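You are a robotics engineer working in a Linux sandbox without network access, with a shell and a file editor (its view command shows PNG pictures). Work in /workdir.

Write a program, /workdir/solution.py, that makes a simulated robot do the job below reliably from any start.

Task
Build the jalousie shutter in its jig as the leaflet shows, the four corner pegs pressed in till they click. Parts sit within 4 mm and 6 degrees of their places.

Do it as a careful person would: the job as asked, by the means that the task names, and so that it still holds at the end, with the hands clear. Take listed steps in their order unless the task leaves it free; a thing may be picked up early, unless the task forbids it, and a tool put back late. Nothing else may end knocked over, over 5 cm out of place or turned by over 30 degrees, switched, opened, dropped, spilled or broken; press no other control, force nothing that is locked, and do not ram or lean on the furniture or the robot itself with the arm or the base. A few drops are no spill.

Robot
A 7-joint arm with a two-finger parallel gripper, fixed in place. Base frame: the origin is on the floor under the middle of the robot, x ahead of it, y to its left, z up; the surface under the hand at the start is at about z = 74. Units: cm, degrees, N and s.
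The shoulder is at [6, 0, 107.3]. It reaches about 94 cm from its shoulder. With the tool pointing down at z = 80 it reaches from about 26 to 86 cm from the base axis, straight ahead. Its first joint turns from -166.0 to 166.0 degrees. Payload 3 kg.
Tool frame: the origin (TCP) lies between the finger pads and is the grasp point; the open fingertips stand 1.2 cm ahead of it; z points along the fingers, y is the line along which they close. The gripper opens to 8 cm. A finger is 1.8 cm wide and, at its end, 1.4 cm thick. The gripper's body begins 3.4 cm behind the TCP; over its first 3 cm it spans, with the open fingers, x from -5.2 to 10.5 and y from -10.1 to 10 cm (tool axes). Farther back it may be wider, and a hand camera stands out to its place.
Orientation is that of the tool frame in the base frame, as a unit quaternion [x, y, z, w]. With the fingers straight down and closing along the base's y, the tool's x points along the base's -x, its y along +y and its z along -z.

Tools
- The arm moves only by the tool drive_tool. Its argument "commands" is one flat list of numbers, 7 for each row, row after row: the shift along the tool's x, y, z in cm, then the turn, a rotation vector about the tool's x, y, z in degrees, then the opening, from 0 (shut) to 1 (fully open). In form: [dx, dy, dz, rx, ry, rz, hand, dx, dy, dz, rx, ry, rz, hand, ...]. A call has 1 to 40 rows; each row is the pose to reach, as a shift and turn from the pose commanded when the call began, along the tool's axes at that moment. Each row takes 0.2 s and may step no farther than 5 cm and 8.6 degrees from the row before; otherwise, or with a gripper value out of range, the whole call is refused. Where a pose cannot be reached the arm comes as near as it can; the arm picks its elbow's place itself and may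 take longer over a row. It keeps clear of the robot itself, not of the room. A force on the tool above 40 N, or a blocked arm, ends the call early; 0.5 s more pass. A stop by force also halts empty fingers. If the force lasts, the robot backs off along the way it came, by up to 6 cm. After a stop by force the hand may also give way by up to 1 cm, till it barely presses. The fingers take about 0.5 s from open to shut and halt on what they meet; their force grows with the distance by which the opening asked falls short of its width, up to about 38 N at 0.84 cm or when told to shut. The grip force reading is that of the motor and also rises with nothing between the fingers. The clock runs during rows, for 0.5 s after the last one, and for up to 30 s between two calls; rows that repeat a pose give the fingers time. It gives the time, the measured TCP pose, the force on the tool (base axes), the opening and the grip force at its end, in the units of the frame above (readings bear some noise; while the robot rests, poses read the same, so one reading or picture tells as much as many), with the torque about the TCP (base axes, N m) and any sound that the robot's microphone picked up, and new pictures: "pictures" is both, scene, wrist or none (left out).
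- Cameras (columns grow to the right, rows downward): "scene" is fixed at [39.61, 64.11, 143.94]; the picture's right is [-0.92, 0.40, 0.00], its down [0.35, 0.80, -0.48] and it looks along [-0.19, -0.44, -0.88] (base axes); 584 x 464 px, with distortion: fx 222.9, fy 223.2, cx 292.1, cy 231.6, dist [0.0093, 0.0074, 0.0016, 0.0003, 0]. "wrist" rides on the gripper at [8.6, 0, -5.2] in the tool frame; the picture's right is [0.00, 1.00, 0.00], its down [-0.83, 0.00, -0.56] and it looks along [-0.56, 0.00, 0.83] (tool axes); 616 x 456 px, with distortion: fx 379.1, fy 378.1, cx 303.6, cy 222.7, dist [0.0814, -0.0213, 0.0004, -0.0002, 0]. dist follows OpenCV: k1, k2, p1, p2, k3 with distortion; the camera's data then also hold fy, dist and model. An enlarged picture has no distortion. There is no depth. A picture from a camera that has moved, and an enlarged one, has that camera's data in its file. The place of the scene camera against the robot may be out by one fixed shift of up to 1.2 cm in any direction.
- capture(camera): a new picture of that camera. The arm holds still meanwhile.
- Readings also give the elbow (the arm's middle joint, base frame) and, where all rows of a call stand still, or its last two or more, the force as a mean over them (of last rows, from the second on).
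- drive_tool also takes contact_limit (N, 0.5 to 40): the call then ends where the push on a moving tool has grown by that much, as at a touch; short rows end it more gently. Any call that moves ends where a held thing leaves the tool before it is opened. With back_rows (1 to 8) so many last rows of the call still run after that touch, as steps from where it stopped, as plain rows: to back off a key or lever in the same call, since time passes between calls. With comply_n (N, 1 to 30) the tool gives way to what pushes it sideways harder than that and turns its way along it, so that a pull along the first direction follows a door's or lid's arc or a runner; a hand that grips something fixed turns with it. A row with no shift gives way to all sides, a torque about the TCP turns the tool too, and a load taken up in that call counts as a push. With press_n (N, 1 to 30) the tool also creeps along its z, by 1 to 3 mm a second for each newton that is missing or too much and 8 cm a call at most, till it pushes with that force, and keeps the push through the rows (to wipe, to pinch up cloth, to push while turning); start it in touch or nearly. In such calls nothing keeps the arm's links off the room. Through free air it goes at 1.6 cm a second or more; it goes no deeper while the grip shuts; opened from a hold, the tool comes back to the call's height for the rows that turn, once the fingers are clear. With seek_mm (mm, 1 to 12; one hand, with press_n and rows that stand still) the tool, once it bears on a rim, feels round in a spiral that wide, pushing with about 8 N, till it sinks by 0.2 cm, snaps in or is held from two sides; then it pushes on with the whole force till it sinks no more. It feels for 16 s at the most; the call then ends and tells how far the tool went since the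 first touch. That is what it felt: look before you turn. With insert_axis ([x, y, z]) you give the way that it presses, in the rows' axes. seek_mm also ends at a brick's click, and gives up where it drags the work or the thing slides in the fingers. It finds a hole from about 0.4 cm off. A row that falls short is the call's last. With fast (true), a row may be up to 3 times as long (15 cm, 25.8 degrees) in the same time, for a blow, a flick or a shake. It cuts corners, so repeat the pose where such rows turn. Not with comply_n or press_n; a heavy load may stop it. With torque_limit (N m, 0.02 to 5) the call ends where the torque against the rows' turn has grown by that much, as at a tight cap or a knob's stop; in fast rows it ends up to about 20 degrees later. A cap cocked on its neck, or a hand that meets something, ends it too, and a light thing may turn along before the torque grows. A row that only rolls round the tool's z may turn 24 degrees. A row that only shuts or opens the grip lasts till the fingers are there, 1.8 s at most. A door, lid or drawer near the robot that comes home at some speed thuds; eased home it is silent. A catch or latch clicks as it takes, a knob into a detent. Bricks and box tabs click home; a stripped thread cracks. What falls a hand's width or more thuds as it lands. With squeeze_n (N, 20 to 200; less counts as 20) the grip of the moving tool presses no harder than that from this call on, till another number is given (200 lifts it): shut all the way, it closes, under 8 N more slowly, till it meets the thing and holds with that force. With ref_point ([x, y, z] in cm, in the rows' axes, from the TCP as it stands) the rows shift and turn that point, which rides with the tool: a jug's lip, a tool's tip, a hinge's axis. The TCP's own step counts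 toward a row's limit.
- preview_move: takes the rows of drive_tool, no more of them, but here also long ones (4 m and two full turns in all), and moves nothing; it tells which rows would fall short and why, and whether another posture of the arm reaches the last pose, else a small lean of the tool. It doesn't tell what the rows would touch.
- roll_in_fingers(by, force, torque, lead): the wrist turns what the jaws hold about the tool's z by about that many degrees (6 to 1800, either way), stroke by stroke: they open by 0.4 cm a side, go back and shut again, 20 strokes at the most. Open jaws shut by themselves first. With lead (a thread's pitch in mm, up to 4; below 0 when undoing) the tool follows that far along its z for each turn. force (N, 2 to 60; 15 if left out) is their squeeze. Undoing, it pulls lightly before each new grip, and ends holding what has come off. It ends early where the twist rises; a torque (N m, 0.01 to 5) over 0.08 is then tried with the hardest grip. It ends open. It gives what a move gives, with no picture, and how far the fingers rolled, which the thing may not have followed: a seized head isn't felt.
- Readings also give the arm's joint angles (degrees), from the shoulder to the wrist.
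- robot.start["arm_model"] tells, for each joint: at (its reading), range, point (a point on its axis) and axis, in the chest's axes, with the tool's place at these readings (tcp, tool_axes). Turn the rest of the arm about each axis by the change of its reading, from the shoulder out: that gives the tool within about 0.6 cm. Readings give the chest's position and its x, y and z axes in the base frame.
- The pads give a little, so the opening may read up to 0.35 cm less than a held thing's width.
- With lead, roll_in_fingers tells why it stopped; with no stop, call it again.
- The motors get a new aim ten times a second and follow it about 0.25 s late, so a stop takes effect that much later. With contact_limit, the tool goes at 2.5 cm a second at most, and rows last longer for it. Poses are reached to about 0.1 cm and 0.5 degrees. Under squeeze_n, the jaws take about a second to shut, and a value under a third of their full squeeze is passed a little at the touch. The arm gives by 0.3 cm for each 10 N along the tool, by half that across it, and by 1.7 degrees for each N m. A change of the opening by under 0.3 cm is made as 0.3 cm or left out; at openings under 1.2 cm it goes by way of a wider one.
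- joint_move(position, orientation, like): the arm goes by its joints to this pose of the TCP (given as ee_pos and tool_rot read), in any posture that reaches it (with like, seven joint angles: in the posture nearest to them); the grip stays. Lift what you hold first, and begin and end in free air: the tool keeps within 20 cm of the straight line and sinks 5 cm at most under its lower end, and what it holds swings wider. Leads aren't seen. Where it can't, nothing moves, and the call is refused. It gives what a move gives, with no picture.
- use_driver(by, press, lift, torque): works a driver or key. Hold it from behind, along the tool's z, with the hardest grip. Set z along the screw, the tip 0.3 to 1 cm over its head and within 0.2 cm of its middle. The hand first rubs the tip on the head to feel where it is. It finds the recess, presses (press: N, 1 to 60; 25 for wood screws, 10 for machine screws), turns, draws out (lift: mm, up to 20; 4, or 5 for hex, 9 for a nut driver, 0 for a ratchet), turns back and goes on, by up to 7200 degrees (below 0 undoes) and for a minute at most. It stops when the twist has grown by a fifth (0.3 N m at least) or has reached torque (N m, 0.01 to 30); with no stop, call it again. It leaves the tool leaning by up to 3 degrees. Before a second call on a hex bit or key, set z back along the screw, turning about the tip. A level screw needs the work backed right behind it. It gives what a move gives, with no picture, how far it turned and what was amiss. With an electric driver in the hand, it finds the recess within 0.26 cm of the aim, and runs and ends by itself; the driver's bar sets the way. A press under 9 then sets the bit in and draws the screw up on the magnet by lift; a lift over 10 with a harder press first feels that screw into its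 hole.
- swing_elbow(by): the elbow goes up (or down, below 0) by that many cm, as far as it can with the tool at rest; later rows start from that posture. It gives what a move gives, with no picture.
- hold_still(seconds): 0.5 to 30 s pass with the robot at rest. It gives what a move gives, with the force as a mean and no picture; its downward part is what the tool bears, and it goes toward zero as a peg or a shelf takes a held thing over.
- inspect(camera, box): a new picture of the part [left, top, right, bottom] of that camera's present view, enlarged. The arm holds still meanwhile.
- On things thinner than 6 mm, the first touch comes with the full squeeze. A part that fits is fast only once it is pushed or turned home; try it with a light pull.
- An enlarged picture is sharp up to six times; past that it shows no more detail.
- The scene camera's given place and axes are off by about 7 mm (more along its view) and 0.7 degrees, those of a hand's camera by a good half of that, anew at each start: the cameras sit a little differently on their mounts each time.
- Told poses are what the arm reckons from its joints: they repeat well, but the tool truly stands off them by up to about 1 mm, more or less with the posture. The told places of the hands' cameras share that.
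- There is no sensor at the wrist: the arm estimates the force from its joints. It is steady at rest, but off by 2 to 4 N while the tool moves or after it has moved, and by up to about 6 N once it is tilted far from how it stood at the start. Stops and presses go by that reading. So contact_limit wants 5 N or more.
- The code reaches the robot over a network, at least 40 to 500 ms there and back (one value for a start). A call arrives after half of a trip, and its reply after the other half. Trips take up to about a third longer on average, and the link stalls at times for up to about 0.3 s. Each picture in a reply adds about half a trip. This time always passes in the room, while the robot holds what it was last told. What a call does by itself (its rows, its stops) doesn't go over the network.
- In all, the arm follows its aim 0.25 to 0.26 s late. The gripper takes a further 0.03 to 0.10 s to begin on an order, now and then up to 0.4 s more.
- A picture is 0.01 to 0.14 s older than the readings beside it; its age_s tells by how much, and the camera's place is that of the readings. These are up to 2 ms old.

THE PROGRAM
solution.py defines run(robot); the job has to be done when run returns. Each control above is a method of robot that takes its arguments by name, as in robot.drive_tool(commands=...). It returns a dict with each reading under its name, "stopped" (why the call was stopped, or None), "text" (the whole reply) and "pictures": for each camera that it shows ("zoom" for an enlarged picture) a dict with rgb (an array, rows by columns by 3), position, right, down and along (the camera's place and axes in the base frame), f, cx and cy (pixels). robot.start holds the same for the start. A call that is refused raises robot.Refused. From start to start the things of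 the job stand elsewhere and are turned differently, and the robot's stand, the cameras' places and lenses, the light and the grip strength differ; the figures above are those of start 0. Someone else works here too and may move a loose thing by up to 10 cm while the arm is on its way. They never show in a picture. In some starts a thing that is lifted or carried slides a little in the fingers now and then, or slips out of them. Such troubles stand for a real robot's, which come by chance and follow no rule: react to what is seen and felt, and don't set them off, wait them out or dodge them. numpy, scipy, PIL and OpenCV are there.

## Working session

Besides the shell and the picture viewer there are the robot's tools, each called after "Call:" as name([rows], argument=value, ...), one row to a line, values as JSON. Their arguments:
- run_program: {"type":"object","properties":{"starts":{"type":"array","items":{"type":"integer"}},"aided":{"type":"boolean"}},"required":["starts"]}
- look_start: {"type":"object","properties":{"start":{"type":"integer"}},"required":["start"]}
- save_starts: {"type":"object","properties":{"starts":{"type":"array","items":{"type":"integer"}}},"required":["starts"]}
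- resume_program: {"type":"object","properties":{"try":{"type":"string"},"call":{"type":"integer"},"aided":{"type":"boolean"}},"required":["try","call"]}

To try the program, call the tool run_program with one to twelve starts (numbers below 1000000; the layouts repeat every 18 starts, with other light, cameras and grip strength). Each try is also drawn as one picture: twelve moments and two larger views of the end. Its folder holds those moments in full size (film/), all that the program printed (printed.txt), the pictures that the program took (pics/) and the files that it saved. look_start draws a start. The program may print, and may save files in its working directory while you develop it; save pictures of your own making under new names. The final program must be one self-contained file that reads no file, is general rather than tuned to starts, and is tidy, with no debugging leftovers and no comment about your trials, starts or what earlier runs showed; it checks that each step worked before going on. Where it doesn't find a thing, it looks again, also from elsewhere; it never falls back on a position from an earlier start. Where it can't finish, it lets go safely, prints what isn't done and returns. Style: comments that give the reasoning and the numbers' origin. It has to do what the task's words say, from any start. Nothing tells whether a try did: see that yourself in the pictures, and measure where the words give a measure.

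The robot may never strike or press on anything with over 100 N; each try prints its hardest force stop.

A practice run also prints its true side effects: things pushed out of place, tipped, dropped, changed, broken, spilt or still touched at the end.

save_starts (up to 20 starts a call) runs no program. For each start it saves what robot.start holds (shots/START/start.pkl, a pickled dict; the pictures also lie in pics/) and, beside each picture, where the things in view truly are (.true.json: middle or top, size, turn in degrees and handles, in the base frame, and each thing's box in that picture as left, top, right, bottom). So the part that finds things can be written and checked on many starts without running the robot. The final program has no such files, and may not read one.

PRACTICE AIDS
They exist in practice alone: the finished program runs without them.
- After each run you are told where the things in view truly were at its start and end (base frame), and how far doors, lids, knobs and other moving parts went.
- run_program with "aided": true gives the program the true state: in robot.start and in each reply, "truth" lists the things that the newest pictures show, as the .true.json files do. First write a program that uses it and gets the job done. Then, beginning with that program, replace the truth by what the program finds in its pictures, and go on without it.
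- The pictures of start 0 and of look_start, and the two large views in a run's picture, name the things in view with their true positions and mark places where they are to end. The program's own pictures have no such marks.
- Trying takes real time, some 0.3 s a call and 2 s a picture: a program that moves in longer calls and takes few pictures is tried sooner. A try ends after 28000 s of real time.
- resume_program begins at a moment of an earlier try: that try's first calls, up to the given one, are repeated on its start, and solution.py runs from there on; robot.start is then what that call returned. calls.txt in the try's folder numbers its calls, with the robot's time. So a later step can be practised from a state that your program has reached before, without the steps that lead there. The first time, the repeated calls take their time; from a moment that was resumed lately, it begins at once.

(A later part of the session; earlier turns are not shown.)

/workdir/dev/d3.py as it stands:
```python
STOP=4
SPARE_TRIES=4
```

```bash
cd /workdir && cat src/c_arm.py src/d_job.py
```

```text
# ---------------------------------------------------------------------------------------------
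# The arm
# ---------------------------------------------------------------------------------------------

FULL_OPENING = 8.0
FINGERTIP = 1.2                          # ahead of the TCP
CAMERA = shift(8.6, 0.0, -5.2) @ turn(y=-34.37) @ turn(z=90)     # as given, in the tool's frame


def facing_down(heading=0.0, lean=0.0):
    """The tool's attitude with the camera looking toward heading and the fingers leaning that way."""
    return turn(z=heading) @ turn(y=180 - lean)


def tilt_and_heading(pose):
    """Splits the tool's attitude into a turn about the vertical and then a tilt about a level axis."""
    axis = np.cross(-Z, pose[:3, 2])
    tilt = axis / (norm(axis) + 1e-12) * np.degrees(np.arctan2(norm(axis), -pose[2, 2]))
    return tilt, bearing(-(turn(*-tilt) @ pose)[:3, 0])


def hand_points(opening):
    """Points on the fingers and on the underside of the hand, in the tool's frame."""
    # A finger is 1.4 thick at its end, 1.8 at the top of its pad, and flares to 2.6.
    backs = [(np.interp(-z, (-1.2, 0.8, 2.4), (1.4, 1.8, 2.6)), z) for z in np.linspace(1.2, -2.4, 10)]
    fingers = [(x, side * (opening / 2 + y), z) for x in (-0.9, 0, 0.9) for side in (-1, 1)
               for y, z in ((0, 1.2), (0.7, 1.2), *backs)]
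    body = [(x, y, -3.45) for x in (-2, 0, 2) for y in np.linspace(-9.4, 9.4, 39)]
    corners = [(x, y, z) for x in (-2, 0, 2) for y in (-10.1, 10.1) for z in np.arange(-4.3, -9, -0.5)]
    brackets = [(x, y, z) for x, z in ((-5.2, -4.4), (9.9, -4.9)) for y in np.linspace(-3, 3, 7)]
    return np.array(fingers + body + corners + brackets)


def clearance(tool, opening, things):
    """How near the hand comes to any of the things."""
    points = apply(tool, hand_points(opening))
    return min(thing.distance(points).min() for thing in things)


def way_out(tool):
    """The steepest way up that stays between the pads."""
    way = Z - tool[2, 1] * tool[:3, 1]
    return way / norm(way)


class Mishap(Exception):
    """A step went wrong and may be tried again."""


class Arm:
    def __init__(self, robot):
        self.robot, self.reply = robot, robot.start
        self.shoulder = np.add(robot.start['chest position'], (6.0, 0.0, 0.0))
        self.aim, self.asked = self.pose, FULL_OPENING
        self.load = None                 # the held part, in the tool's frame
        self.let_go = None               # the part that last left the fingers, where it did so
        self.mount = np.eye(4)           # the hand camera's true pose against its told one
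        self.camera_shifts = []

    @property
    def pose(self):
        pose = shift(*self.reply['ee_pos'])
        pose[:3, :3] = Rotation.from_quat(self.reply['tool_rot']).as_matrix()
        return pose

    def twist(self, pose):
        """About what the last joint reads at this pose; its range is -209 to 119."""
        return wrap(bearing(pose[:3, 3] - self.shoulder) - tilt_and_heading(pose)[1], -225)

    def reaches(self, pose):
        # The last joint lies 20.7 behind the TCP and 8.8 beside the wrist's centre, which the arm
        # holds easily from 28 to 69.5 from the shoulder.
        flange = pose[:3, 3] - 20.7 * pose[:3, 2] - self.shoulder
        stretch = np.hypot(norm(flange[:2]) - 8.8, flange[2])
        return 28 < stretch < 69.5 and -190 < self.twist(pose) < 106

    def drive(self, poses, **options):
        """Runs through the poses, one a row. Tells whether it got there without a stop."""
        rows = [np.r_[offset(self.aim, pose), self.asked / FULL_OPENING] for pose in poses]
        try:
            self.reply = self.robot.drive_tool(commands=np.ravel(rows).tolist(), **options)
        except self.robot.Refused as refusal:
            raise Mishap(f'the arm refused a move ({refusal})') from refusal
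        log_call(self, poses[-1], options)  #DBG
        # Rows count from the commanded pose, which isn't told. It is tracked, and pulled toward the
        # noisier reading a little at a time; after a stop only the reading is left.
        miss = offset(poses[-1], self.pose)
        followed = not self.reply['stopped'] and norm(miss[:3]) < 0.2 and norm(miss[3:]) < 0.8
        self.aim = poses[-1] @ from_six(0.3 * miss) if followed else self.pose
        if self.load and (self.reply['opening'] < 0.15 or 'left the tool' in (self.reply['stopped'] or '')):
            self.unload()
            raise Mishap(f'a {self.let_go.shape.name} slipped out of the fingers')
        return not self.reply['stopped'] and norm(miss[:3]) < 1.0 and norm(miss[3:]) < 2.0

    def path(self, start, end, step):
        """Rows from start to end that ease in and out and turn the way the last joint allows."""
        first, last = (np.r_[tilt_and_heading(pose)[0], bearing(pose[:3, 3] - self.shoulder) - self.twist(pose)]
                       for pose in (start, end))
        count = int(1.3 * max(norm(end[:3, 3] - start[:3, 3]) / step, norm(last - first) / 7.5)) + 1
        poses = []
        for k in range(1, count + 1):
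            share = k / count - 0.3 * np.sin(2 * np.pi * k / count) / (2 * np.pi)
            attitude = first + share * (last - first)
            pose = turn(*attitude[:3]) @ facing_down(attitude[3])
            pose[:3, 3] = start[:3, 3] + share * (end[:3, 3] - start[:3, 3])
            poses.append(pose)
        return poses

    def move(self, *stations, step=4.0, picture=False, exact=False, **options):
        """Goes straight from station to station, with a row's rest at each as the arm lags."""
        poses = []
        for start, end in zip((self.aim, *stations), stations):
            poses += self.path(start, end, step) + [end]
        if exact:
            # The arm drops the last 0.7 mm and 0.35 degrees of a move that fades out, so end briskly.
            poses[-1:] = [raised(stations[-1], 0.3) @ turn(z=1.5)] * 2 + [stations[-1]] * 2
        if picture:
            poses.append(stations[-1])
        while poses:
            # A call holds 40 rows, and its turns are only unambiguous up to half a turn.
            count = next((k for k, pose in enumerate(poses[:40]) if norm(offset(self.aim, pose)[3:]) > 160), 40)
            rows, poses = poses[:count], poses[count:]
            if not self.drive(rows, **options, **({'pictures': 'wrist'} if picture and not poses else {})):
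                return False
        return True

    def over(self, pose, floor):
        """The pose, raised as far as it takes to keep the hand and its load above floor."""
        points = np.vstack([hand_points(self.asked)] + ([self.load.corners] if self.load else []))
        return raised(pose, max(0.0, floor - apply(pose, points)[:, 2].min()))

    def travel(self, goal, floor, *vias, **options):
        """Goes to the goal by way of the vias, keeping above floor except for straight up and down."""
        stations = [self.over(pose, floor) for pose in (self.aim, *vias, goal)]
        up, down = (station[2, 3] > pose[2, 3] + 0.1 for station, pose in ((stations[0], self.aim), (stations[-1], goal)))
        if not self.move(*stations[1 - up:len(stations) - 1 + down], goal, **options):
            raise Mishap('the arm did not get to where it was sent')

    def feel(self, goal, limit=8.0):
        """Creeps to the goal till something is touched. Gives how far short of it the tool stands."""
        way = goal[:3, 3] - self.aim[:3, 3]
        short = np.inf
        # The force reading wanders by 2 to 4 while the arm moves, so a touch counts once it comes again.
        for _ in range(3):
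            arrived = self.move(goal, step=0.5, contact_limit=limit)
            before, short = short, (goal[:3, 3] - self.pose[:3, 3]) @ way / norm(way)
            if arrived or not 0.15 < short < before - 0.15:
                break
        return short

    def straighten(self):
        """Puts the elbow back on top; it wanders aside over many moves, and that costs reach."""
        if abs(self.reply['joint angles'][2]) > 20:
            self.reply = self.robot.swing_elbow(by=15.0)
            log_call(self, self.aim, {'swing': 1})  #DBG
            self.aim = self.pose

    def set_opening(self, opening):
        self.unload()
        self.asked = opening
        self.drive([self.aim] * 2)
        return self.reply['opening']

    def unload(self):
        if self.load:
            self.load, self.let_go = None, Thing(self.load.shape, self.pose @ self.load.pose)

    def withdraw(self, distance, **options):
        self.move(shift(*(distance * way_out(self.aim))) @ self.aim, step=1.5, **options)

    def press(self, poses, force, way=-Z, **options):
        """Runs through the poses while it bears this way with this force."""
        self.drive(poses, press_n=force, insert_axis=(way @ self.aim[:3, :3]).tolist(), **options)

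    def view(self):
        """The hand camera's picture of this moment."""
        pictures = self.reply.get('pictures') or {}
        if 'wrist' not in pictures:
            pictures = self.robot.capture(camera='wrist')['pictures']
        picture = pictures['wrist']
        # The camera's told place is steadier than the tool's reading, but has one shift against it.
        self.camera_shifts.append(picture['position'] - (self.pose @ CAMERA)[:3, 3])
        view = View({**picture, 'position': picture['position'] - np.median(self.camera_shifts, axis=0)}, self.mount)
        view.tool, view.opening = view.told @ inv(CAMERA), self.reply['opening']
        if norm(self.aim - view.tool) < 0.2:
            self.aim = self.aim @ from_six(0.6 * offset(self.aim, view.tool))
        return view


# ---------------------------------------------------------------------------------------------
# The bench: what lies where
# ---------------------------------------------------------------------------------------------

TABLE = 74.0
TALLEST = 6.2            # over the table: the pegs in their block, and the tallest thing at the start
SURE = 0.7               # true finds have a quality of about 0.9 and more, false ones under 0.65
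LIKELY = 0.55            # enough for a thing that is expected at that very place
HOLDERS = {SLAT: 'rack', PEG: 'block'}


class Bench:
    def __init__(self, arm):
        self.arm, self.table = arm, TABLE
        self.jig, self.built, self.loose = None, [], []
        self.emptied = []        # holders with nothing left in them
        self.lost = []           # things as they were last seen, to be sought there
        self.seats = {SLAT: list(RACK_SEATS), PEG: list(BLOCK_SEATS)}       # the holders' filled ones
        self.area = None         # the sides of an outline within which there is surely table

    @property
    def fixed(self):
        return [self.jig, *self.built]

    @property
    def top(self):
        return max([self.table + TALLEST] + [thing.corners[:, 2].max() for thing in self.loose])

    def besides(self, *things):
        return [thing for thing in self.fixed + self.loose + self.emptied if thing not in things]

    def obstacles(self, *things):
        """All but these things, and the table; it is set 0.2 low, as the fingertips may come nearer to it."""
        slab = Shape('table', None, [box((-99, 99), (-99, 99), (-9, -PLATE - 0.2))], None, [])
        return self.besides(*things) + [Thing(slab, self.jig.pose)]

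    def known(self, name):
        return [thing for thing in self.loose if thing.shape.name == name]

    def placed(self, name):
        return [thing for thing in self.built if thing.shape.name == name]

    def unseen(self, kind):
        """How many parts of this kind aren't accounted for."""
        return KIT[kind] - len(self.placed(kind.name) + self.known(kind.name) + self.seats.get(kind, []))

    def left_in(self, holder, part):
        """The holder's filled seats, but for this part's."""
        return [seat for seat in self.seats[part.shape] if norm((holder.pose @ seat - part.pose)[:3, 3]) > 1]

    def lose(self, thing):
        self.loose.remove(thing)
        self.lost.append(thing)

    # -- Looking ---------------------------------------------------------------------------

    def look(self, pose):
        self.arm.asked = FULL_OPENING
        self.arm.travel(pose, self.top + 2.3, picture=True)
        view = self.arm.view()
        self.arm.straighten()
        return view

    def look_at(self, point, distance, headings, leans=range(-25, 35, 5)):
        """Looks at a point of the jig's frame, as steeply as the arm can; headings are the jig's too."""
        for lean, heading in itertools.product(leans, headings):
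            pose = self.jig.pose @ facing_down(heading, lean)
            pose[:3, 3] = apply(self.jig.pose, point) - pose[:3, :3] @ apply(CAMERA, distance * Z)
            if self.arm.reaches(pose):
                return self.look(pose)
        return self.look(self.arm.aim)

    def spot_jig(self):
        """Finds the jig in the scene picture, and makes sure of it with the hand camera. Gives that view."""
        robot, first, rest = self.arm.robot, self.arm.aim, shift(z=TABLE + PLATE)
        for swing in (0, -35, 35, -70):
            # Swung aside, the arm hides something else, and the hand camera sees another part of the table.
            views = [self.look(turn(z=swing) @ first)] if swing else []
            views.append(View((robot.capture(camera='scene') if swing else robot.start)['pictures']['scene']))
            for _, pose in itertools.chain(*(search(view, JIG, rest, (0, 0), 95, step=1.5, count=3)[:2] for view in views)):
                away = pose[:2, 1] @ (pose[:2, 3] - self.arm.shoulder[:2]) > 0
                self.jig = Thing(JIG, at_height(pose @ turn(z=180 * (not away)), TABLE + PLATE))
                view = self.look_at((0, 0, 0), 36, [90])
                for _, pose in search(view, JIG, rest, self.jig.pose[:3, 3], 4, step=0.7, count=2):
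                    # Till the camera is calibrated, the jig may seem up to 1.5 higher or lower than it is.
                    pose = best_nearby(view, JIG, pose, (*[span(1.5, 0.3)] * 3, [0], [0], span(2, 1)), 0.15)
                    pose = refine([view], JIG, pose, [1, 1, 1, 1, 1, 3])
                    dbg('spot', round(quality(view, JIG, pose), 2), loud=quality(view, JIG, pose) < 0.75)  #DBG
                    if quality(view, JIG, pose) > LIKELY:
                        yaw = bearing(self.jig.pose[:3, 0])
                        yaw += wrap(2 * (bearing(pose[:3, 0]) - yaw)) / 2
                        self.jig.pose = shift(*pose[:2, 3], TABLE + PLATE) @ turn(z=yaw)
                        return view
        raise Mishap('the jig is not to be seen')

    def explore(self):
        """Finds the jig, calibrates the hand camera on it and looks for the parts on either side."""
        self.arm.mount = np.eye(4)
        views = [self.spot_jig(), self.look_at((30, 0, 0), 42, [80]), self.look_at((0, -3, 0), 35, [90], [15, 5])]
        views += [self.look(self.jig.pose @ shift(0, -4, 24) @ facing_down(heading)) for heading in (60, 160, 260)]
        views.append(self.look_at((-29, 0, 0), 44, [270]))
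        self.arm.mount, self.jig.pose = calibrate(views, self.jig.pose)
        dbg('mount', offset(np.eye(4), self.arm.mount), 'jig', xyy(self.jig.pose))  #DBG
        if np.median([quality(view, JIG, self.jig.pose) for view in views]) < LIKELY:
            raise Mishap('the views of the jig do not agree')
        self.table = self.jig.pose[2, 3] - PLATE
        for view in (views[1], views[6], views[0], views[5]):
            view.pose, view.tool = view.told @ self.arm.mount, view.told @ inv(CAMERA)
            self.survey(view)
        self.area = ConvexHull(np.vstack([thing.corners[:, :2] for thing in self.besides()])).equations

    def track(self, thing, view, others, least=SURE):
        """Fits the thing anew near its last place, and tells whether it is there."""
        pose = refine([view], thing.shape, thing.pose, level_spread(thing.pose, 0.5, 0.1), others,
                      (0.4, 0.3, 0.2, 0.1, 0.05, 0, 0))
        score = quality(view, thing.shape, pose, others)
        dbg('track', thing.shape.name, offset(thing.pose, pose), round(score, 2))  #DBG
        if score > least:
            thing.pose = pose
        return score > least

    def survey(self, view, kinds=(RAIL, STILE, STRIP)):
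        """Forgets the loose things that this view shows to be gone, and looks for missing ones that stand on the table."""
        for thing in list(self.loose):
            others = self.besides(thing)
            if shown(view, thing.shape, thing.pose, others) > 0.8 and not self.track(thing, view, others):
                self.loose.remove(thing)
        wanted = [(holder_shape(kind, seats), 0.0, 1 - len(self.known(HOLDERS[kind])))
                  for kind, seats in self.seats.items() if seats]
        wanted += [(kind, kind.size[2] / 2, self.unseen(kind)) for kind in kinds]
        for shape, rest, count in wanted:
            if count < 1:
                continue
            # A holder that is partly empty differs from itself turned round.
            turns = 180 if shape in KIT or np.allclose(shape.corners.mean(0)[:2], 0) else 360
            hits = search(view, shape, shift(z=self.table + rest), self.jig.pose[:3, 3], 75, turns=turns, others=self.besides())
            dbg('search', shape.name, [(round(q, 2), xyy(inv(self.jig.pose) @ p).round(1).tolist()) for q, p in hits if q > 0.5])  #DBG
            for score, pose in hits:
                thing, others = Thing(shape, pose), self.besides()
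                if count and score > SURE and shown(view, shape, pose, others) > 0.8 and not overlaps(thing, others):
                    thing = slotted(thing, [view]) if shape is STILE else thing
                    if thing:
                        self.loose.append(thing)
                        count -= 1
        show('survey', view, self.loose)  #DBG

    def look_around(self, pose):
        self.survey(self.look_at((inv(self.jig.pose) @ pose)[:3, 3] * (1, 1, 0), 44, [90, 270]))

    def find_fallen(self, kind, near):
        """Looks from three sides for a part that may lie anyhow, and on anything, near this pose."""
        point = (inv(self.jig.pose) @ near)[:3, 3] * (1, 1, 0)
        # The hand stays on the side of the jig's near edge, away from the leaflet and the walls.
        heading = bearing(point - (0, -30, 0))
        views = [self.look_at(point, 38, [heading, heading + 180])]
        self.survey(views[0], ())
        for side in (-1, 1):
            views.append(self.look_at(point, 33, heading + side * np.array([60, 45, 30]), range(-10, 35, 5)))
        score, pose = hunt(views, kind, at_height(near, self.table)[:3, 3], self.besides())
        dbg('hunt', kind.name, round(score, 2), None if pose is None else offset(self.jig.pose, pose), loud=True)  #DBG
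        for view in views: show('hunt', view, self.besides() + [Thing(kind, pose)] * (pose is not None))  #DBG
        if score < LIKELY:
            return
        part = Thing(kind, pose)
        if kind in (SLAT, STRIP) and pose[2, 2] < 0:
            part.pose = pose @ turn(x=180)
        if kind is STILE and not part.roll():
            part = slotted(part, views)
        if part:
            self.loose.append(part)

    def find(self, name, kind):
        """The loose things of this name, one at least; kind is it, or stands in it."""
        places = [self.jig.pose @ shift(x, y) for x, y in itertools.product((0, 24, -24, 44, -44), (-12, 8))]
        for place in places:
            if not self.known(name):
                self.look_around(place)
        if not self.known(name) and name != kind.name:
            # The holder isn't filled as it should be, so its parts are sought one by one.
            self.seats[kind] = []
            raise Mishap(f'the {name} is not to be seen')
        for place in places:
            if not self.known(name):
                self.find_fallen(kind, place)
        if not self.known(name):
            raise Mishap(f'no {name} is to be seen')
        return self.known(name)

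    def seek(self, kind):
        """Looks for the parts of this kind, and for holders, where they were lost or let go."""
        lost, self.lost, self.arm.let_go = self.lost + [self.arm.let_go] * bool(self.arm.let_go), [], None
        for thing in lost:
            if kind not in HOLDERS or thing.shape.name in HOLDERS.values():
                self.look_around(thing.pose)
            if self.unseen(kind):
                self.find_fallen(kind, thing.pose)

    # -- Free room -------------------------------------------------------------------------

    def borne(self, frames, length):
        """Which of the jig's frames have the table, or at its height the plate, under this length along their x."""
        ends = apply_each(frames, np.array([-X, X]) * length / 2)
        middle = ends.mean(1)
        on_plate = (abs(middle[:, :2]) < (12, 7.5)).all(1)
        on_table = (apply(self.jig.pose, 0.8 * ends + 0.2 * middle[:, None])[..., :2] @ self.area[:, :2].T + self.area[:, 2] < 0).all((1, 2))
        # The leaflet stands behind the jig, from y = 14 on.
        return np.where(middle[:, 2] < -PLATE / 2, on_table, on_plate) & (ends[..., 1].max(1) < 12.5)

    def sites(self, length):
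        """Frames all over the table and the plate, with something under this length along their y and beside it."""
        frames = from_six(list(itertools.product(range(-50, 51, 2), range(-22, 9, 2), (-PLATE, 0), [0], [0], range(0, 360, 15))))
        return frames[np.all([self.borne(frames @ shift(aside) @ turn(z=90), length) for aside in (-1, 2)], axis=0)]

    def room(self, frames, points, part):
        """For each frame, how near its points come to anything but the part."""
        points = apply_each(self.jig.pose @ frames, points).reshape(-1, 3)
        return np.min([thing.distance(points) for thing in self.besides(part)], axis=0).reshape(len(frames), -1).min(1)
```

```bash
cd /workdir && cat src/f_build.py; cat dev/hooks.py; cat dev/build.py
```

```text
# ---------------------------------------------------------------------------------------------
# Building
# ---------------------------------------------------------------------------------------------

# How far over its seat a long part's ends pass the posts' tops, and from how far over it down it is
# hemmed in on the inner side too: a rail by the jig's ridge, a stile by the rails' middles.
ENTRIES = {RAIL: (POST, 0.3), STILE: (POST - FRAME / 2, FRAME / 2), STRIP: (POST - FRAME, 0.0)}
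# Where a slat can be let go: how far out of its slot, and at what lean. Where the hand has no room to
# bring it deep, it is stood steeper into the slots' mouths, and slides home from there.
SLAT_RELEASES = ((0.8, 40), (1.4, 40), (2.0, 40), (2.8, 38), (3.1, 36), (3.2, 33), (3.3, 30), (3.35, 28), (3.45, 26))
SPARE_TRIES = 10         # for each kind of part


class Builder:
    def __init__(self, robot):
        self.arm = Arm(robot)
        self.bench = Bench(self.arm)
        self.hands = Hands(self.arm, self.bench)

    def slot(self, k):
        """The seat in the k-th pair of slots, as the two stiles really lie."""
        ends = sorted((apply(inv(self.bench.jig.pose) @ stile.pose, (SLOTS[k], 0, 0))
                       for stile in self.bench.placed('stile')), key=lambda end: end[1])
        x, y, _ = np.mean(ends, axis=0)
        return shift(x, y, SLOT_LEVEL) @ turn(z=bearing(ends[1] - ends[0]) - 90) @ turn(y=SLOT_LEAN) @ turn(z=90)

    def open_seats(self, kind):
        """The places in the jig that still want a part of this kind, in the order of filling."""
        if kind is RAIL:
            # Against the posts, so that the stiles have all the play between the rails.
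            seats = [shift(end * (HOLE_X + 0.04), 0, FRAME / 2) @ turn(z=90) for end in (-1, 1)]
        elif kind is SLAT:
            seats = [self.slot(k) for k in range(len(SLOTS))]
        elif kind is PEG:
            seats = [shift(end * HOLE_X, side * HOLE_Y, FRAME + 1.0 - 1.5) for side in (1, -1) for end in (-1, 1)]
        else:
            seats = [shift(0, side * HOLE_Y, FRAME / 2 if kind is STILE else FRAME + 0.5) for side in (1, -1)]
        filled = [(inv(self.bench.jig.pose) @ thing.pose)[:2, 3] for thing in self.bench.placed(kind.name)]
        return [seat for seat in seats if all(norm(seat[:2, 3] - spot) > 1.3 for spot in filled)]

    def fetch(self, kind, places_for):
        """Takes a part of this kind: one that lies about, or else one from either end of its holder."""
        bench = self.bench
        if bench.seats.get(kind) and not bench.known(kind.name):
            holder = bench.find(HOLDERS[kind], kind)[0]
            return self.hands.take([Thing(kind, holder.pose @ bench.seats[kind][end]) for end in (0, -1)], places_for, holder)
        parts = bench.find(kind.name, kind)
        for part in parts:
            if part.roll() and kind is SLAT:
                return self.hands.scoop(part, places_for(SLAT))
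            if part.roll() and kind is not PEG:
                self.hands.stand_up(part)
                raise Mishap(f'the {kind.name} had fallen over and had to be turned')
        return self.hands.take(parts, places_for)

    def inspect(self, shape, place, distance, leans=range(-25, 35, 5)):
        """A view of the part at this place in the jig, with the camera set right by the work that it shows."""
        heading = tilt_and_heading(inv(self.bench.jig.pose) @ self.arm.aim)[1]
        view = self.bench.look_at(place[:3, 3], distance, [heading, heading + 180], leans)
        register(view, self.bench.fixed, [Thing(shape, self.bench.jig.pose @ place)])
        return view

    # -- Rails, stiles and cover strips ----------------------------------------------------

    def lay(self, kind):
        """Lays a long part between the posts."""
        arm, bench, hands = self.arm, self.bench, self.hands

        def places_for(shape):
            seats = self.open_seats(kind)
            if kind is STILE:
                return [seat for seat in seats if shape is SLOTTED[-np.sign(seat[1, 3])]]
            return [seats[0], seats[0] @ turn(z=180)]

        seat = self.fetch(kind, places_for)
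        shape, home = arm.load.shape, bench.jig.pose @ seat
        inward, far = -seat[:3, 3] * (1, 1, 0) / norm(seat[:2, 3]), -np.sign(arm.load.pose[0, 0])
        # It is first held inward and back from its seat, where the picture shows the corner beside it.
        back = -far * seat[:3, 0] * (shape.size[0] / 2 - abs(inv(arm.load.pose)[0, 3]) - 5)
        hands.carry(shift(*(6 * inward + back)) @ seat)
        if not any(self.enter(seat, *ENTRIES[kind], inward, far) for _ in range(3)):
            raise Mishap(f'the {shape.name} does not go into its place')
        hands.release(shape.size[1] + 1.0)
        view = self.inspect(shape, seat, 13 + 0.7 * shape.size[0])
        pose = refine([view], shape, home, [0.3, 0.3, 0.3, 1, 1, 1], bench.fixed)
        dbg('check', shape.name, offset(home, pose), round(quality(view, shape, pose, bench.fixed), 2), loud=norm(offset(home, pose)[:3]) > 0.2 or quality(view, shape, pose, bench.fixed) < 0.8)  #DBG
        show('check', view, bench.fixed + [Thing(shape, pose)])  #DBG
        if quality(view, shape, pose, bench.fixed) < LIKELY or not seated(shape, pose, home):
            raise Mishap(f'the {shape.name} does not lie in its place')
        bench.built.append(Thing(shape, refine([view], shape, home, [0.1, 0.1, 0.01, 0.01, 0.01, 0.3], bench.fixed)))

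    def enter(self, seat, entry, ledge, inward, far):
        """Brings the held long part into its seat, or else out again. Tells which.

        There is too little play to drop it straight in. So its far end dips in first and slides
        to the end wall, the near end follows, and then it slides to the side walls and down.
        """
        arm, hands, shape = self.arm, self.hands, self.arm.load.shape
        pivot = shift(far * shape.size[0] / 2, 0, POST + 0.2 - entry - seat[2, 3])

        def place(lengthwise, outward, height, pitch):
            return shift(*(-outward * inward)) @ seat @ shift(far * lengthwise, 0, height) @ pivot @ turn(y=far * pitch) @ inv(pivot)

        # The arm gives 0.15 for 10 N, so aiming 0.1 to 0.2 past a wall or ledge holds the part against it.
        wall, inside, pressed = 0.2, max(entry - 1.0, ledge - 0.25), ledge - 0.15
        stages = np.array([(-0.4, -0.4, entry + 0.6, 5), (-0.4, -0.4, inside, 5), (wall, -0.4, inside, 5),
                           (wall, -0.4, max(inside, pressed), 0), (0, -0.4, pressed, 0), (0, wall, pressed, 0),
                           (0, wall, max(ledge - 0.5, 0), 0), (0, 0.02, 0.1, 0), (0, 0.02, -0.05, 0)])
        hands.line_up(place(*stages[0]))
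        rows = []
        for start, end in zip(stages, stages[1:]):
            count = int(norm((end - start) / (0.5, 0.5, 0.5, 1.2))) + 1
            rows += [hands.tool_for(place(*(start + (end - start) * min(1, k / count)))) for k in range(1, count + 2)]
        through = arm.drive(rows[:39] + rows[-1:], contact_limit=20, pictures='wrist')
        for wiggle in (0.15, 0.3, None):
            _, seen = hands.measure(0.3)
            dbg('down', through, offset(seat, seen), arm.reply['force'], arm.reply['torque'], loud=not (through and seated(shape, seen, seat)))  #DBG
            if seated(shape, seen, seat):
                return True
            if wiggle:
                level = at_height(hands.tool_for(seat), arm.aim[2, 3])
                circle = [shift(wiggle * np.cos(a), wiggle * np.sin(a)) @ level for a in np.linspace(0, 4 * np.pi, 17)]
                arm.press(circle + [level] * 3, 8, pictures='wrist')
        arm.move(raised(arm.aim, entry + 2.5), step=1.0, picture=True)
        hands.measure(1.0)
        return False

    # -- Slats -----------------------------------------------------------------------------

    def slide_slat(self, kind):
        arm, bench, hands = self.arm, self.bench, self.hands
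        seat = self.open_seats(SLAT)[0]

        def slat_at(out, lean, aside=0.0):
            return seat @ shift(0, -aside, out - 1.9) @ turn(x=lean - SLOT_LEAN) @ shift(z=1.9)

        steepest = slat_at(*SLAT_RELEASES[-1])
        way = inv(steepest) @ self.fetch(SLAT, lambda shape: [steepest, steepest @ turn(z=180)])

        def room(release):
            tools = [hands.tool_for(slat_at(out, release[1]) @ way) for out in np.arange(release[0], 7.5, 0.3)]
            return min(0.25, *(clearance(tool, 2.0, bench.obstacles()) for tool in tools)) - (not arm.reaches(tools[0]))

        hands.carry(slat_at(7.5, max(SLAT_RELEASES, key=room)[1]) @ way)
        for _ in range(3):
            out, lean = max(SLAT_RELEASES, key=room)
            dbg('slat', out, lean)  #DBG
            hands.line_up(slat_at(5.0, lean, -0.1) @ way)
            # Its lower edge meets the slots' ramps just short of the lips, and follows them in.
            goal = hands.tool_for(slat_at(out, lean) @ way)
            arm.move(hands.tool_for(slat_at(3.9, lean, 0.06) @ way), goal, step=0.5, contact_limit=15, picture=True)
            _, seen = hands.measure(0.3)
            ends = apply(inv(seat) @ seen, [(-7.9, 0, -1.9), (7.9, 0, -1.9)])
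            dbg('short', offset(arm.pose, goal), arm.reply['force'], ends.ravel(), loud=ends[:, 2].max() + 1.9 > out + 0.2)  #DBG
            if ends[:, 2].max() + 1.9 < max(out + 0.3, 3.0):
                break
            arm.withdraw(3.0, picture=True)
            hands.measure(1.0)
        else:
            raise Mishap('the slat does not go into its slots')
        hands.release(2.0)
        self.seat_slat(seat)

    def seat_slat(self, seat):
        """Sees that the slat which stands in these slots is at their bottom, and pushes it if not."""
        arm, bench, home = self.arm, self.bench, self.bench.jig.pose @ seat
        for _ in range(3):
            view = bench.look_at(seat[:3, 3], 25, [90, 270])
            register(view, bench.fixed)
            pose = best_nearby(view, SLAT, home, ([0], [0], np.arange(0, 3.7, 0.1), [0], span(12, 1), [0]), 0.04, bench.fixed)
            pose = refine([view], SLAT, pose, [0.2, 0.04, 0.3, 3, 2, 0.5], bench.fixed, CLOSE_FIT)
            tops = apply(inv(home) @ pose, [(-7.9, 0, 1.9), (7.9, 0, 1.9)])
            dbg('slat check', offset(home, pose), round(quality(view, SLAT, pose, bench.fixed), 2), loud=norm(offset(home, pose)[:3]) > 0.25 or quality(view, SLAT, pose, bench.fixed) < 0.65)  #DBG
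            show('slat', view, bench.fixed + [Thing(SLAT, pose)])  #DBG
            if quality(view, SLAT, pose, bench.fixed) < 0.45:
                break
            if tops[:, 2].max() < 1.9 + 0.35:
                bench.built.append(Thing(SLAT, home))
                return
            # Its higher end is pushed along the slot till the fingertips are level with the frame's top.
            along = np.clip(-20 * offset(home, pose)[4] / 7.9, -4, 4)
            goal = self.hands.poke(apply(seat, (along, 0, 1.9)) * (1, 1, 0) + FRAME * Z, (0, 180))
            arm.asked = 0.0
            arm.travel(shift(*((tops[:, 2].max() - 1.0) * home[:3, 2])) @ goal, bench.top + 2.3)
            dbg('push', arm.feel(goal, 10), loud=True)  #DBG
            arm.withdraw(3.0)
        raise Mishap('the slat does not lie in its slots')

    # -- Pegs ------------------------------------------------------------------------------

    def press_peg(self, kind):
        arm, bench, hands = self.arm, self.bench, self.hands
        seat, jig = self.open_seats(PEG)[0], bench.jig.pose
        strip = min(bench.placed(STRIP.name), key=lambda thing: thing.distance([(jig @ seat)[:3, 3]])[0])
        # The peg slides in freely till it is 2.3 out. That far it is brought in the fingers.
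        place = self.fetch(PEG, lambda shape: [raised(seat, 2.25) @ turn(z=yaw) for yaw in range(0, 360, 45)])
        hands.carry(place)
        for _ in range(3):
            view = hands.line_up(at_height(place, seat[2, 3] + SHANK + 0.6))
            strip.pose = refine([view], STRIP, strip.pose, [0.05, 0.05, 0.01, 0.01, 0.01, 0.2],
                                bench.besides(strip) + [Thing(PEG, view.tool @ arm.load.pose)], CLOSE_FIT)
            holes = apply(inv(jig) @ strip.pose, [(-HOLE_X, 0, 0), (HOLE_X, 0, 0)])
            place[:2, 3] = min(holes, key=lambda hole: norm(hole - seat[:3, 3]))[:2]
            goal = hands.tool_for(place)
            arm.move(raised(goal, SHANK - 2.25 + 0.35), exact=True)
            short = arm.feel(goal, 10)
            dbg('peg', round(short, 2), arm.reply['force'], loud=short > 0.5)  #DBG
            if short > 1.6:
                arm.press([arm.aim] * 8, 10, seek_mm=4)
                dbg('seek', offset(arm.pose, goal), arm.reply['text'].split('\n')[-3:], loud=True)  #DBG
            # A peg that has hit the rim may have been pushed up between the pads, so its own place counts.
            _, seen = hands.measure(0.3)
            dbg('peg in', offset(place, seen))  #DBG
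            if seen[2, 3] < place[2, 3] + 1.2:
                break
            arm.move(raised(arm.aim, 2.5), step=1.5, picture=True)
            hands.measure(1.0)
        else:
            raise Mishap('the peg does not go into its hole')
        arm.set_opening(2.6)
        arm.move(raised(arm.aim, 4.5), step=1.5)
        self.seat_peg(at_height(place, seat[2, 3]))

    def seat_peg(self, seat):
        """Presses the peg that stands in this hole with the shut fingertips till it clicks."""
        arm, bench, home = self.arm, self.bench, self.bench.jig.pose @ seat
        heading = tilt_and_heading(inv(bench.jig.pose) @ arm.aim)[1]
        for _ in range(3):
            goal = self.hands.told @ self.hands.poke(apply(seat, 2.9 * Z), (heading, heading + 90, heading - 90))
            out = self.hands.touch(raised(goal, -0.2), SHANK + 0.2) - 0.2
            clicked = 'snap' in arm.reply['text']
            dbg('touch', out, arm.reply['force'])  #DBG
            # Push fits take 6 to 30 N.
            for force in (22, 26, 30):
                if out > -0.1 and not clicked:
                    arm.press([arm.aim] * 10, force)
                    clicked = 'snap' in arm.reply['text']
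                    dbg('press', force, offset(goal, arm.pose), arm.reply['force'], clicked, loud=force > 22)  #DBG
            arm.move(raised(arm.pose, 3), step=1.5)
            view = self.inspect(PEG, seat, 18, [10, 0, 20])
            pose = refine([view], PEG, home, [0.05, 0.05, 0.5, 0.1, 0.1, 0.1], bench.fixed)
            dbg('peg check', offset(home, pose), round(quality(view, PEG, pose, bench.fixed), 2), clicked, loud=not clicked or quality(view, PEG, pose, bench.fixed) < 0.7)  #DBG
            show('peg', view, bench.fixed + [Thing(PEG, pose)])  #DBG
            if clicked or (quality(view, PEG, pose, bench.fixed) > SURE and offset(home, pose)[2] < 0.15):
                bench.built.append(Thing(PEG, home))
                return
        raise Mishap('the peg does not click home')

    # -- The leaflet's steps ---------------------------------------------------------------

    def recover(self, kind):
        """After a mishap: empties the hand, and finds out where the parts of this kind have got to."""
        bench = self.bench
        if self.arm.load:
            self.hands.put_back()
        bench.seek(kind)
        # A part that turns out to be in a seat, or well on its way into one, stays there.
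        for part, seat in itertools.product(bench.known(kind.name), self.open_seats(kind)):
            place = inv(bench.jig.pose @ seat) @ part.pose
            foot = apply(place, -part.shape.size[2] / 2 * Z)
            if kind in HOLDERS and norm(foot[:2]) < 0.5 and foot[2] < 1.2 and place[2, 2] > 0.9:
                bench.lose(part)
                (self.seat_slat if kind is SLAT else self.seat_peg)(seat)
            elif kind not in HOLDERS and not part.roll() and seated(part.shape, place, np.eye(4)):
                bench.loose.remove(part)
                bench.built.append(part)

    def fit_all(self, kind, fit):
        """Fits all parts of this kind, and tells whether it could."""
        mishaps, troubled = 0, False
        while self.open_seats(kind) and mishaps <= SPARE_TRIES:
            try:
                if troubled:
                    self.recover(kind)
                else:
                    step_begins(self, kind)  #DBG
                    fit(kind)
                self.arm.let_go, troubled = None, False
            except Mishap as mishap:
                print(f'Looking again, as {mishap}.')
                dbg('MISHAP', 't', self.arm.reply['time_s'], 'pic', _N[1], 'at', xyy(inv(self.bench.jig.pose) @ self.arm.pose), loud=True)  #DBG
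                mishaps, troubled = mishaps + 1, True
        return not self.open_seats(kind)

    def build(self):
        for spare in (2, 1, 0):
            try:
                self.bench.explore() if not RESUME else load_state(self)  #DBG
                break  #DBG
                self.bench.explore()
                break
            except Mishap:
                if not spare:
                    raise
        for kind, fit in ((RAIL, self.lay), (STILE, self.lay), (SLAT, self.slide_slat), (STRIP, self.lay), (PEG, self.press_peg)):
            if not self.fit_all(kind, fit):
                raise Mishap(f'the tries for the {kind.name}s are used up')

    def leave(self):
        """Sets down what is still held, takes the hand clear, and gives what the last look shows undone."""
        arm, bench = self.arm, self.bench
        undone = [f'{count - len(bench.placed(kind.name))} {kind.name}(s) not fitted'
                  for kind, count in KIT.items() if len(bench.placed(kind.name)) < count]
        try:
            if arm.load:
                self.hands.put_back()
            if bench.built:
                view = bench.look_at((0, 0, 2), 33, [90, 270])
                register(view, bench.fixed)
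                show('last', view, bench.fixed)  #DBG
                dbg('last', [round(sharpness(view, part.shape, part.pose, bench.besides(part), 0.2), 2) for part in bench.built], loud=True)  #DBG
                undone += [f'a {part.shape.name} not seen in its place' for part in bench.built
                           if shown(view, part.shape, part.pose, bench.besides(part)) > 0.8
                           and sharpness(view, part.shape, part.pose, bench.besides(part), 0.2) < 0.4]
        except Mishap as mishap:
            undone.append(str(mishap))
            if arm.load:
                # It is let go where it stands, but not before it rests on something.
                arm.feel(at_height(arm.aim, bench.table), 6.0)
                self.hands.release(arm.reply['opening'] + 1.0)
        return undone


def seated(shape, pose, seat):
    """Whether a long part lies in its seat; on a post or a ridge, an end would be 0.3 or more too high."""
    ends = apply(inv(seat) @ pose, [(-shape.size[0] / 2, 0, 0), (shape.size[0] / 2, 0, 0)])
    return abs(ends[:, 1:]).max() < 0.28 and abs(ends[:, 0].mean()) < 0.35


def run(robot):
    builder = Builder(robot)
    try:
        builder.build()
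    except Mishap as mishap:
        print(f'Giving up, as {mishap}.')
    except _Stop: return  #DBG
    undone = builder.leave()
    print('Not done: ' + '; '.join(undone) + '.' if undone else 'The shutter is built and its four pegs are home.')
    dbg('end', builder.arm.reply['time_s'], round(time.process_time()), loud=True)  #DBG

# ---- dev hooks ----
import pickle, time, base64
np.set_printoptions(precision=2, suppress=True, linewidth=200)
_LOG = open('log.txt', 'w')
_N = [0, 0]
def dbg(*a, loud=False):
    print(*a, file=_LOG, flush=True)
    if loud: print(*a)
def log_call(arm, goal, options):
    r = arm.reply; _N[0] += 1
    snd = [l for l in r['text'].split('\n') if not l.startswith(('mean force','time_s','ee_pos','tool_rot','force','torque','opening','grip_force','joint','elbow','chest','picture'))]
    dbg(f"  t={r['time_s']:.1f}", np.array(r['ee_pos']), 'miss', offset(arm.pose, goal), 'F', r['force'], 'op', r['opening'], r['grip_force'],
        'j', np.round(r['joint angles']).astype(int), {k: v for k, v in options.items()}, r['stopped'] or '', snd or '')
def overlay(view, items, s=1.5, others=()):
    im = cv2.resize(view.rgb, None, fx=s, fy=s, interpolation=cv2.INTER_CUBIC)
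    for k, (shape, pose) in enumerate(items):
        e = view.visible(shape, pose, list(others) + [Thing(*it) for j, it in enumerate(items) if j != k])
        if not len(e): continue
        _, _, m, f, sc = view.match(e, pose, 0.03); good = f & (abs(m) < 0.9 + 0.03 * sc)
        for u, g in zip(view.project(apply(pose, e[:, :3]))[0], good):
            u = (u + 0.5) * s - 0.5; cv2.circle(im, (int(round(u[0])), int(round(u[1]))), 1, (0, 255, 0) if g else (255, 0, 255), -1)
    return im
def show(tag, view, things):
    _N[1] += 1; name = f'o{_N[1]:03d}_{tag}'.replace(' ', '_')
    cv2.imwrite(name + '.jpg', overlay(view, [(t.shape, t.pose) for t in things])[:, :, ::-1], [cv2.IMWRITE_JPEG_QUALITY, 85])
    pickle.dump(dict(rgb=cv2.imencode('.png', view.rgb)[1], told=view.told, pose=view.pose, focal=view.focal, centre=view.centre, dist=view.dist, tool=view.tool, opening=view.opening,
                     things=[(t.shape.name, t.pose) for t in things]), open(name + '.pkl', 'wb'))
    dbg('  [', name, ']')
def xyy(p): return np.r_[p[:3, 3], bearing(p[:3, 0])]
RESUME=None; STOP=99; BEFORE={}
_NAMES={'RAIL':RAIL,'STRIP':STRIP,'SLAT':SLAT,'PEG':PEG,'JIG':JIG,'S1':SLOTTED[1],'S-1':SLOTTED[-1],'S0':STILE}
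class _Stop(Exception): pass
_STEP=[0]
def step_begins(b,kind):
    k=len(b.bench.built); n=b.bench; names={id(v):k for k,v in _NAMES.items()}
    f=lambda ts:[(names.get(id(t.shape),t.shape.name),t.pose) for t in ts]
    pickle.dump(dict(k=k,t=b.arm.reply['time_s'],jig=n.jig.pose,built=f(n.built),loose=f(n.loose),emptied=f(n.emptied),mount=b.arm.mount,shifts=b.arm.camera_shifts,seats=[n.seats[SLAT],n.seats[PEG]],
        area=n.area,aim=b.arm.aim,asked=b.arm.asked,shoulder=b.arm.shoulder),open(f'state{_STEP[0]:02d}.pkl','wb'))
    dbg('=== step',k,kind.name,b.arm.reply['time_s'],'state',_STEP[0]); _STEP[0]+=1
    if k>=STOP: raise _Stop()
    if BEFORE.get(k): BEFORE[k].pop(0)(b)
def load_state(b):
    d=pickle.loads(base64.b64decode(RESUME)); b.bench.table=d['jig'][2,3]-PLATE
    n=b.bench; n.jig=Thing(JIG,d['jig']); n.seats={SLAT:d['seats'][0],PEG:d['seats'][1]}
    f=lambda ts:[Thing(_NAMES[k] if k in _NAMES else holder_shape(SLAT if k=='rack' else PEG,n.seats[SLAT if k=='rack' else PEG]),p) for k,p in ts]
    n.built,n.loose,n.emptied=f(d['built']),f(d['loose']),f(d.get('emptied',[])); a=b.arm; a.mount,a.camera_shifts,a.aim,a.asked,a.shoulder=d['mount'],d['shifts'],d['aim'],d['asked'],d['shoulder']
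    n.area=d['area'] if d['area'].ndim==2 else ConvexHull(d['area'][:,0]).equations
def drop(kind, place, roll=0):
    """dev: takes a part of this kind and lets it go at a jig-frame pose"""
    def go(b):
        b.fetch(kind, lambda shape: [place, place @ turn(z=180)])
        b.arm.travel(b.hands.tool_for(place), b.hands.floor())
        b.arm.set_opening(7.0); b.arm.withdraw(3)
        raise Mishap('it was dropped on purpose')
    return go

def zoom(arm, view, points, tag):
    uv=view.project(np.array(points))[0]; c=uv.mean(0); h=min(220,max(abs(uv-c).max()+15,40))
    c=np.clip(c,(h*1.35,h),(616-h*1.35,456-h))
    r=arm.robot.inspect(camera='wrist',box=[int(c[0]-h*1.35),int(c[1]-h),int(c[0]+h*1.35),int(c[1]+h)])
    p=r['pictures']['zoom']; dbg('zoom',{k:(v if k!='rgb' else np.shape(v)) for k,v in p.items()})
    v=View({**p,'position':p['position']-np.median(arm.camera_shifts,axis=0)},arm.mount); v.tool,v.opening=view.tool,view.opening
    show(tag,v,[])
import sys, glob, re
final='final' in sys.argv
s=''.join(open(f).read() for f in sorted(glob.glob('/workdir/src/*.py')))
if final:
    s=''.join(l for l in s.splitlines(True) if not l.rstrip().endswith('#DBG'))
else:
    s+=open('/workdir/dev/hooks.py').read()
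    for a in sys.argv[1:]:
        if a.startswith('R:'):
            import base64,pickle
            run,k=a[2:].split(':'); d=glob.glob(f'/workdir/runs/{run}' + ('' if '_' in run else '_*'))[0]; raw=open(f'{d}/state{int(k):02d}.pkl','rb').read(); t=pickle.loads(raw)['t']
            print('resume',d.split('/')[-1],[l for l in open(d+'/calls.txt') if abs(float(l.split()[1])-t)<0.11])
            s+=f'\nRESUME={base64.b64encode(raw)!r}\n'; continue
        s+='\n'+(open(a).read() if a.endswith('.py') else a)+'\n'
open('/workdir/solution.py','w').write(s.rstrip()+'\n')
compile(s,'solution.py','exec'); print(len(s.splitlines()),'lines')
```

```bash
cd /workdir && python3 dev/build.py R:035_start7:8 dev/d3.py
```

```text
resume 035_start7 ['138 365.9 s swing_elbow\n']
1876 lines
```

Call:
resume_program(try="035_start7", call=138)

```text
start 7: the program ran to its end; ended at 758 s after 155 calls; force stops 0; side effects: none; picture: runs/036_start7/film.png
truly, at the start (base frame, cm): short blue rail middle [48.9, 22.9, 75.9], turned 43.0 degrees; slotted blue stile middle [24.6, 69.3, 75.9], turned 40.0 degrees; dark blue cover strip middle [14.3, 79.1, 74.5], turned 45.0 degrees; short blue rail middle [60.9, 24.8, 75.9], turned 50.0 degrees; slotted blue stile middle [15.7, 73.1, 75.9], turned 47.0 degrees; dark blue cover strip middle [8.5, 82.0, 74.5], turned 47.0 degrees; white slat middle [64.8, 44.6, 76.7], turned -58.0 degrees; white slat middle [66.0, 42.6, 76.7], turned -58.0 degrees; white slat middle [67.3, 40.5, 76.7], turned -58.0 degrees; white slat middle [68.6, 38.5, 76.7], turned -58.0 degrees; white slat middle [69.9, 36.5, 76.7], turned -58.0 degrees; white slat middle [71.1, 34.4, 76.7], turned -58.0 degrees; white slat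 middle [72.4, 32.4, 76.7], turned -58.0 degrees; white slat middle [73.7, 30.4, 76.7], turned -58.0 degrees; white slat middle [75.0, 28.3, 76.7], turned -58.0 degrees; corner peg middle [21.3, 49.3, 77.3], turned -33.0 degrees
truly, at the end (base frame, cm): short blue rail middle [30.1, 66.0, 76.8], turned -45.0 degrees; slotted blue stile middle [41.3, 46.7, 76.3], turned -107.0 degrees; dark blue cover strip middle [14.3, 79.1, 74.5], turned 45.0 degrees; short blue rail middle [51.7, 44.3, 76.8], turned 135.0 degrees; slotted blue stile middle [15.7, 73.1, 75.9], turned 47.0 degrees; dark blue cover strip middle [8.5, 82.0, 74.5], turned 47.0 degrees; white slat middle [64.8, 44.6, 76.7], turned -58.0 degrees; white slat middle [66.0, 42.6, 76.7], turned -58.0 degrees; white slat middle [67.3, 40.5, 76.7], turned -58.0 degrees; white slat middle [72.4, 32.4, 76.7], turned -58.0 degrees; white slat middle [73.7, 30.4, 76.7], turned -58.0 degrees; white slat middle [75.0, 28.3, 76.7], turned -58.0 degrees; corner peg middle [21.3, 49.3, 77.3], turned -33.0 degrees; corner peg middle [24.6, 47.1, 77.3], turned -33.0 degrees; corner peg middle [28.0, 44.9, 77.3], turned -33.0 degrees; corner peg middle [31.3, 42.7, 77.3], turned -33.0 degrees
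plan stile 16.1 grasp [-11.    1.3  -0. ] lean (array([-90.,  -0.,   0.]), np.float64(7.016709298534879e-15)) [np.float64(3.8), 0.5]
stand up stile 270 43 [   5.88   -6.03   -0.06 -149.95] [-1.75 11.03  3.66] [ 0.31 11.03  4.48]
Looking again, as the stile had fallen over and had to be turned.
MISHAP t 435.6 pic 12 at [  8.05 -17.61   9.73 -60.39]
hunt stile 0.85 [ 6.91 -5.44  1.34 54.09 88.13 88.99]
plan stile 19.2 grasp [-11.    1.7  -0. ] lean (array([-90.,  -0.,   0.]), np.float64(7.016709298534879e-15)) [np.float64(3.8), 0.5]
stand up stile 270 46 [   5.89   -6.03   -0.07 -149.92] [-1.29 11.05  3.91] [ 0.31 11.05  4.48]
Looking again, as the stile had fallen over and had to be turned.
MISHAP t 515.0 pic 29 at [  7.96 -17.6    9.61 -60.23]
hunt stile 0.82 [ 7.02 -5.42  1.37 54.08 87.8  89.04]
plan stile 19.2 grasp [-11.    1.7  -0. ] lean (array([-90.,  -0.,   0.]), np.float64(7.016709298534879e-15)) [np.float64(3.8), 0.5]
stand up stile 270 46 [   5.89   -6.03   -0.06 -149.94] [-1.31 11.04  3.88] [ 0.31 11.04  4.48]
Looking again, as the stile had fallen over and had to be turned.
MISHAP t 595.2 pic 46 at [  8.   -17.63   9.58 -60.23]
hunt stile 0.85 [ 6.93 -5.47  1.36 54.5  87.47 88.54]
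plan stile 19.2 grasp [-11.    1.7  -0. ] lean (array([-90.,  -0.,   0.]), np.float64(7.016709298534879e-15)) [np.float64(3.8), 0.5]
stand up stile 270 46 [   5.86   -6.02   -0.05 -149.92] [-1.33 10.98  3.87] [ 0.31 10.98  4.48]
Looking again, as the stile had fallen over and had to be turned.
MISHAP t 674.1 pic 63 at [  7.85 -17.54   9.58 -59.9 ]
hunt stile 0.85 [ 6.92 -5.46  1.33 54.85 87.3  88.14]
plan stile 19.2 grasp [-11.    1.7  -0. ] lean (array([-90.,  -0.,   0.]), np.float64(7.016709298534879e-15)) [np.float64(3.8), 0.5]
stand up stile 270 46 [   5.87   -6.02   -0.06 -149.93] [-1.3  10.96  3.91] [ 0.31 10.96  4.48]
Looking again, as the stile had fallen over and had to be turned.
MISHAP t 753.9 pic 80 at [  7.87 -17.49   9.63 -59.91]
Giving up, as the tries for the stiles are used up.
last [0.99, 1.0]
Not done: 2 stile(s) not fitted; 9 slat(s) not fitted; 2 cover strip(s) not fitted; 4 peg(s) not fitted.
end 757.9 283
```

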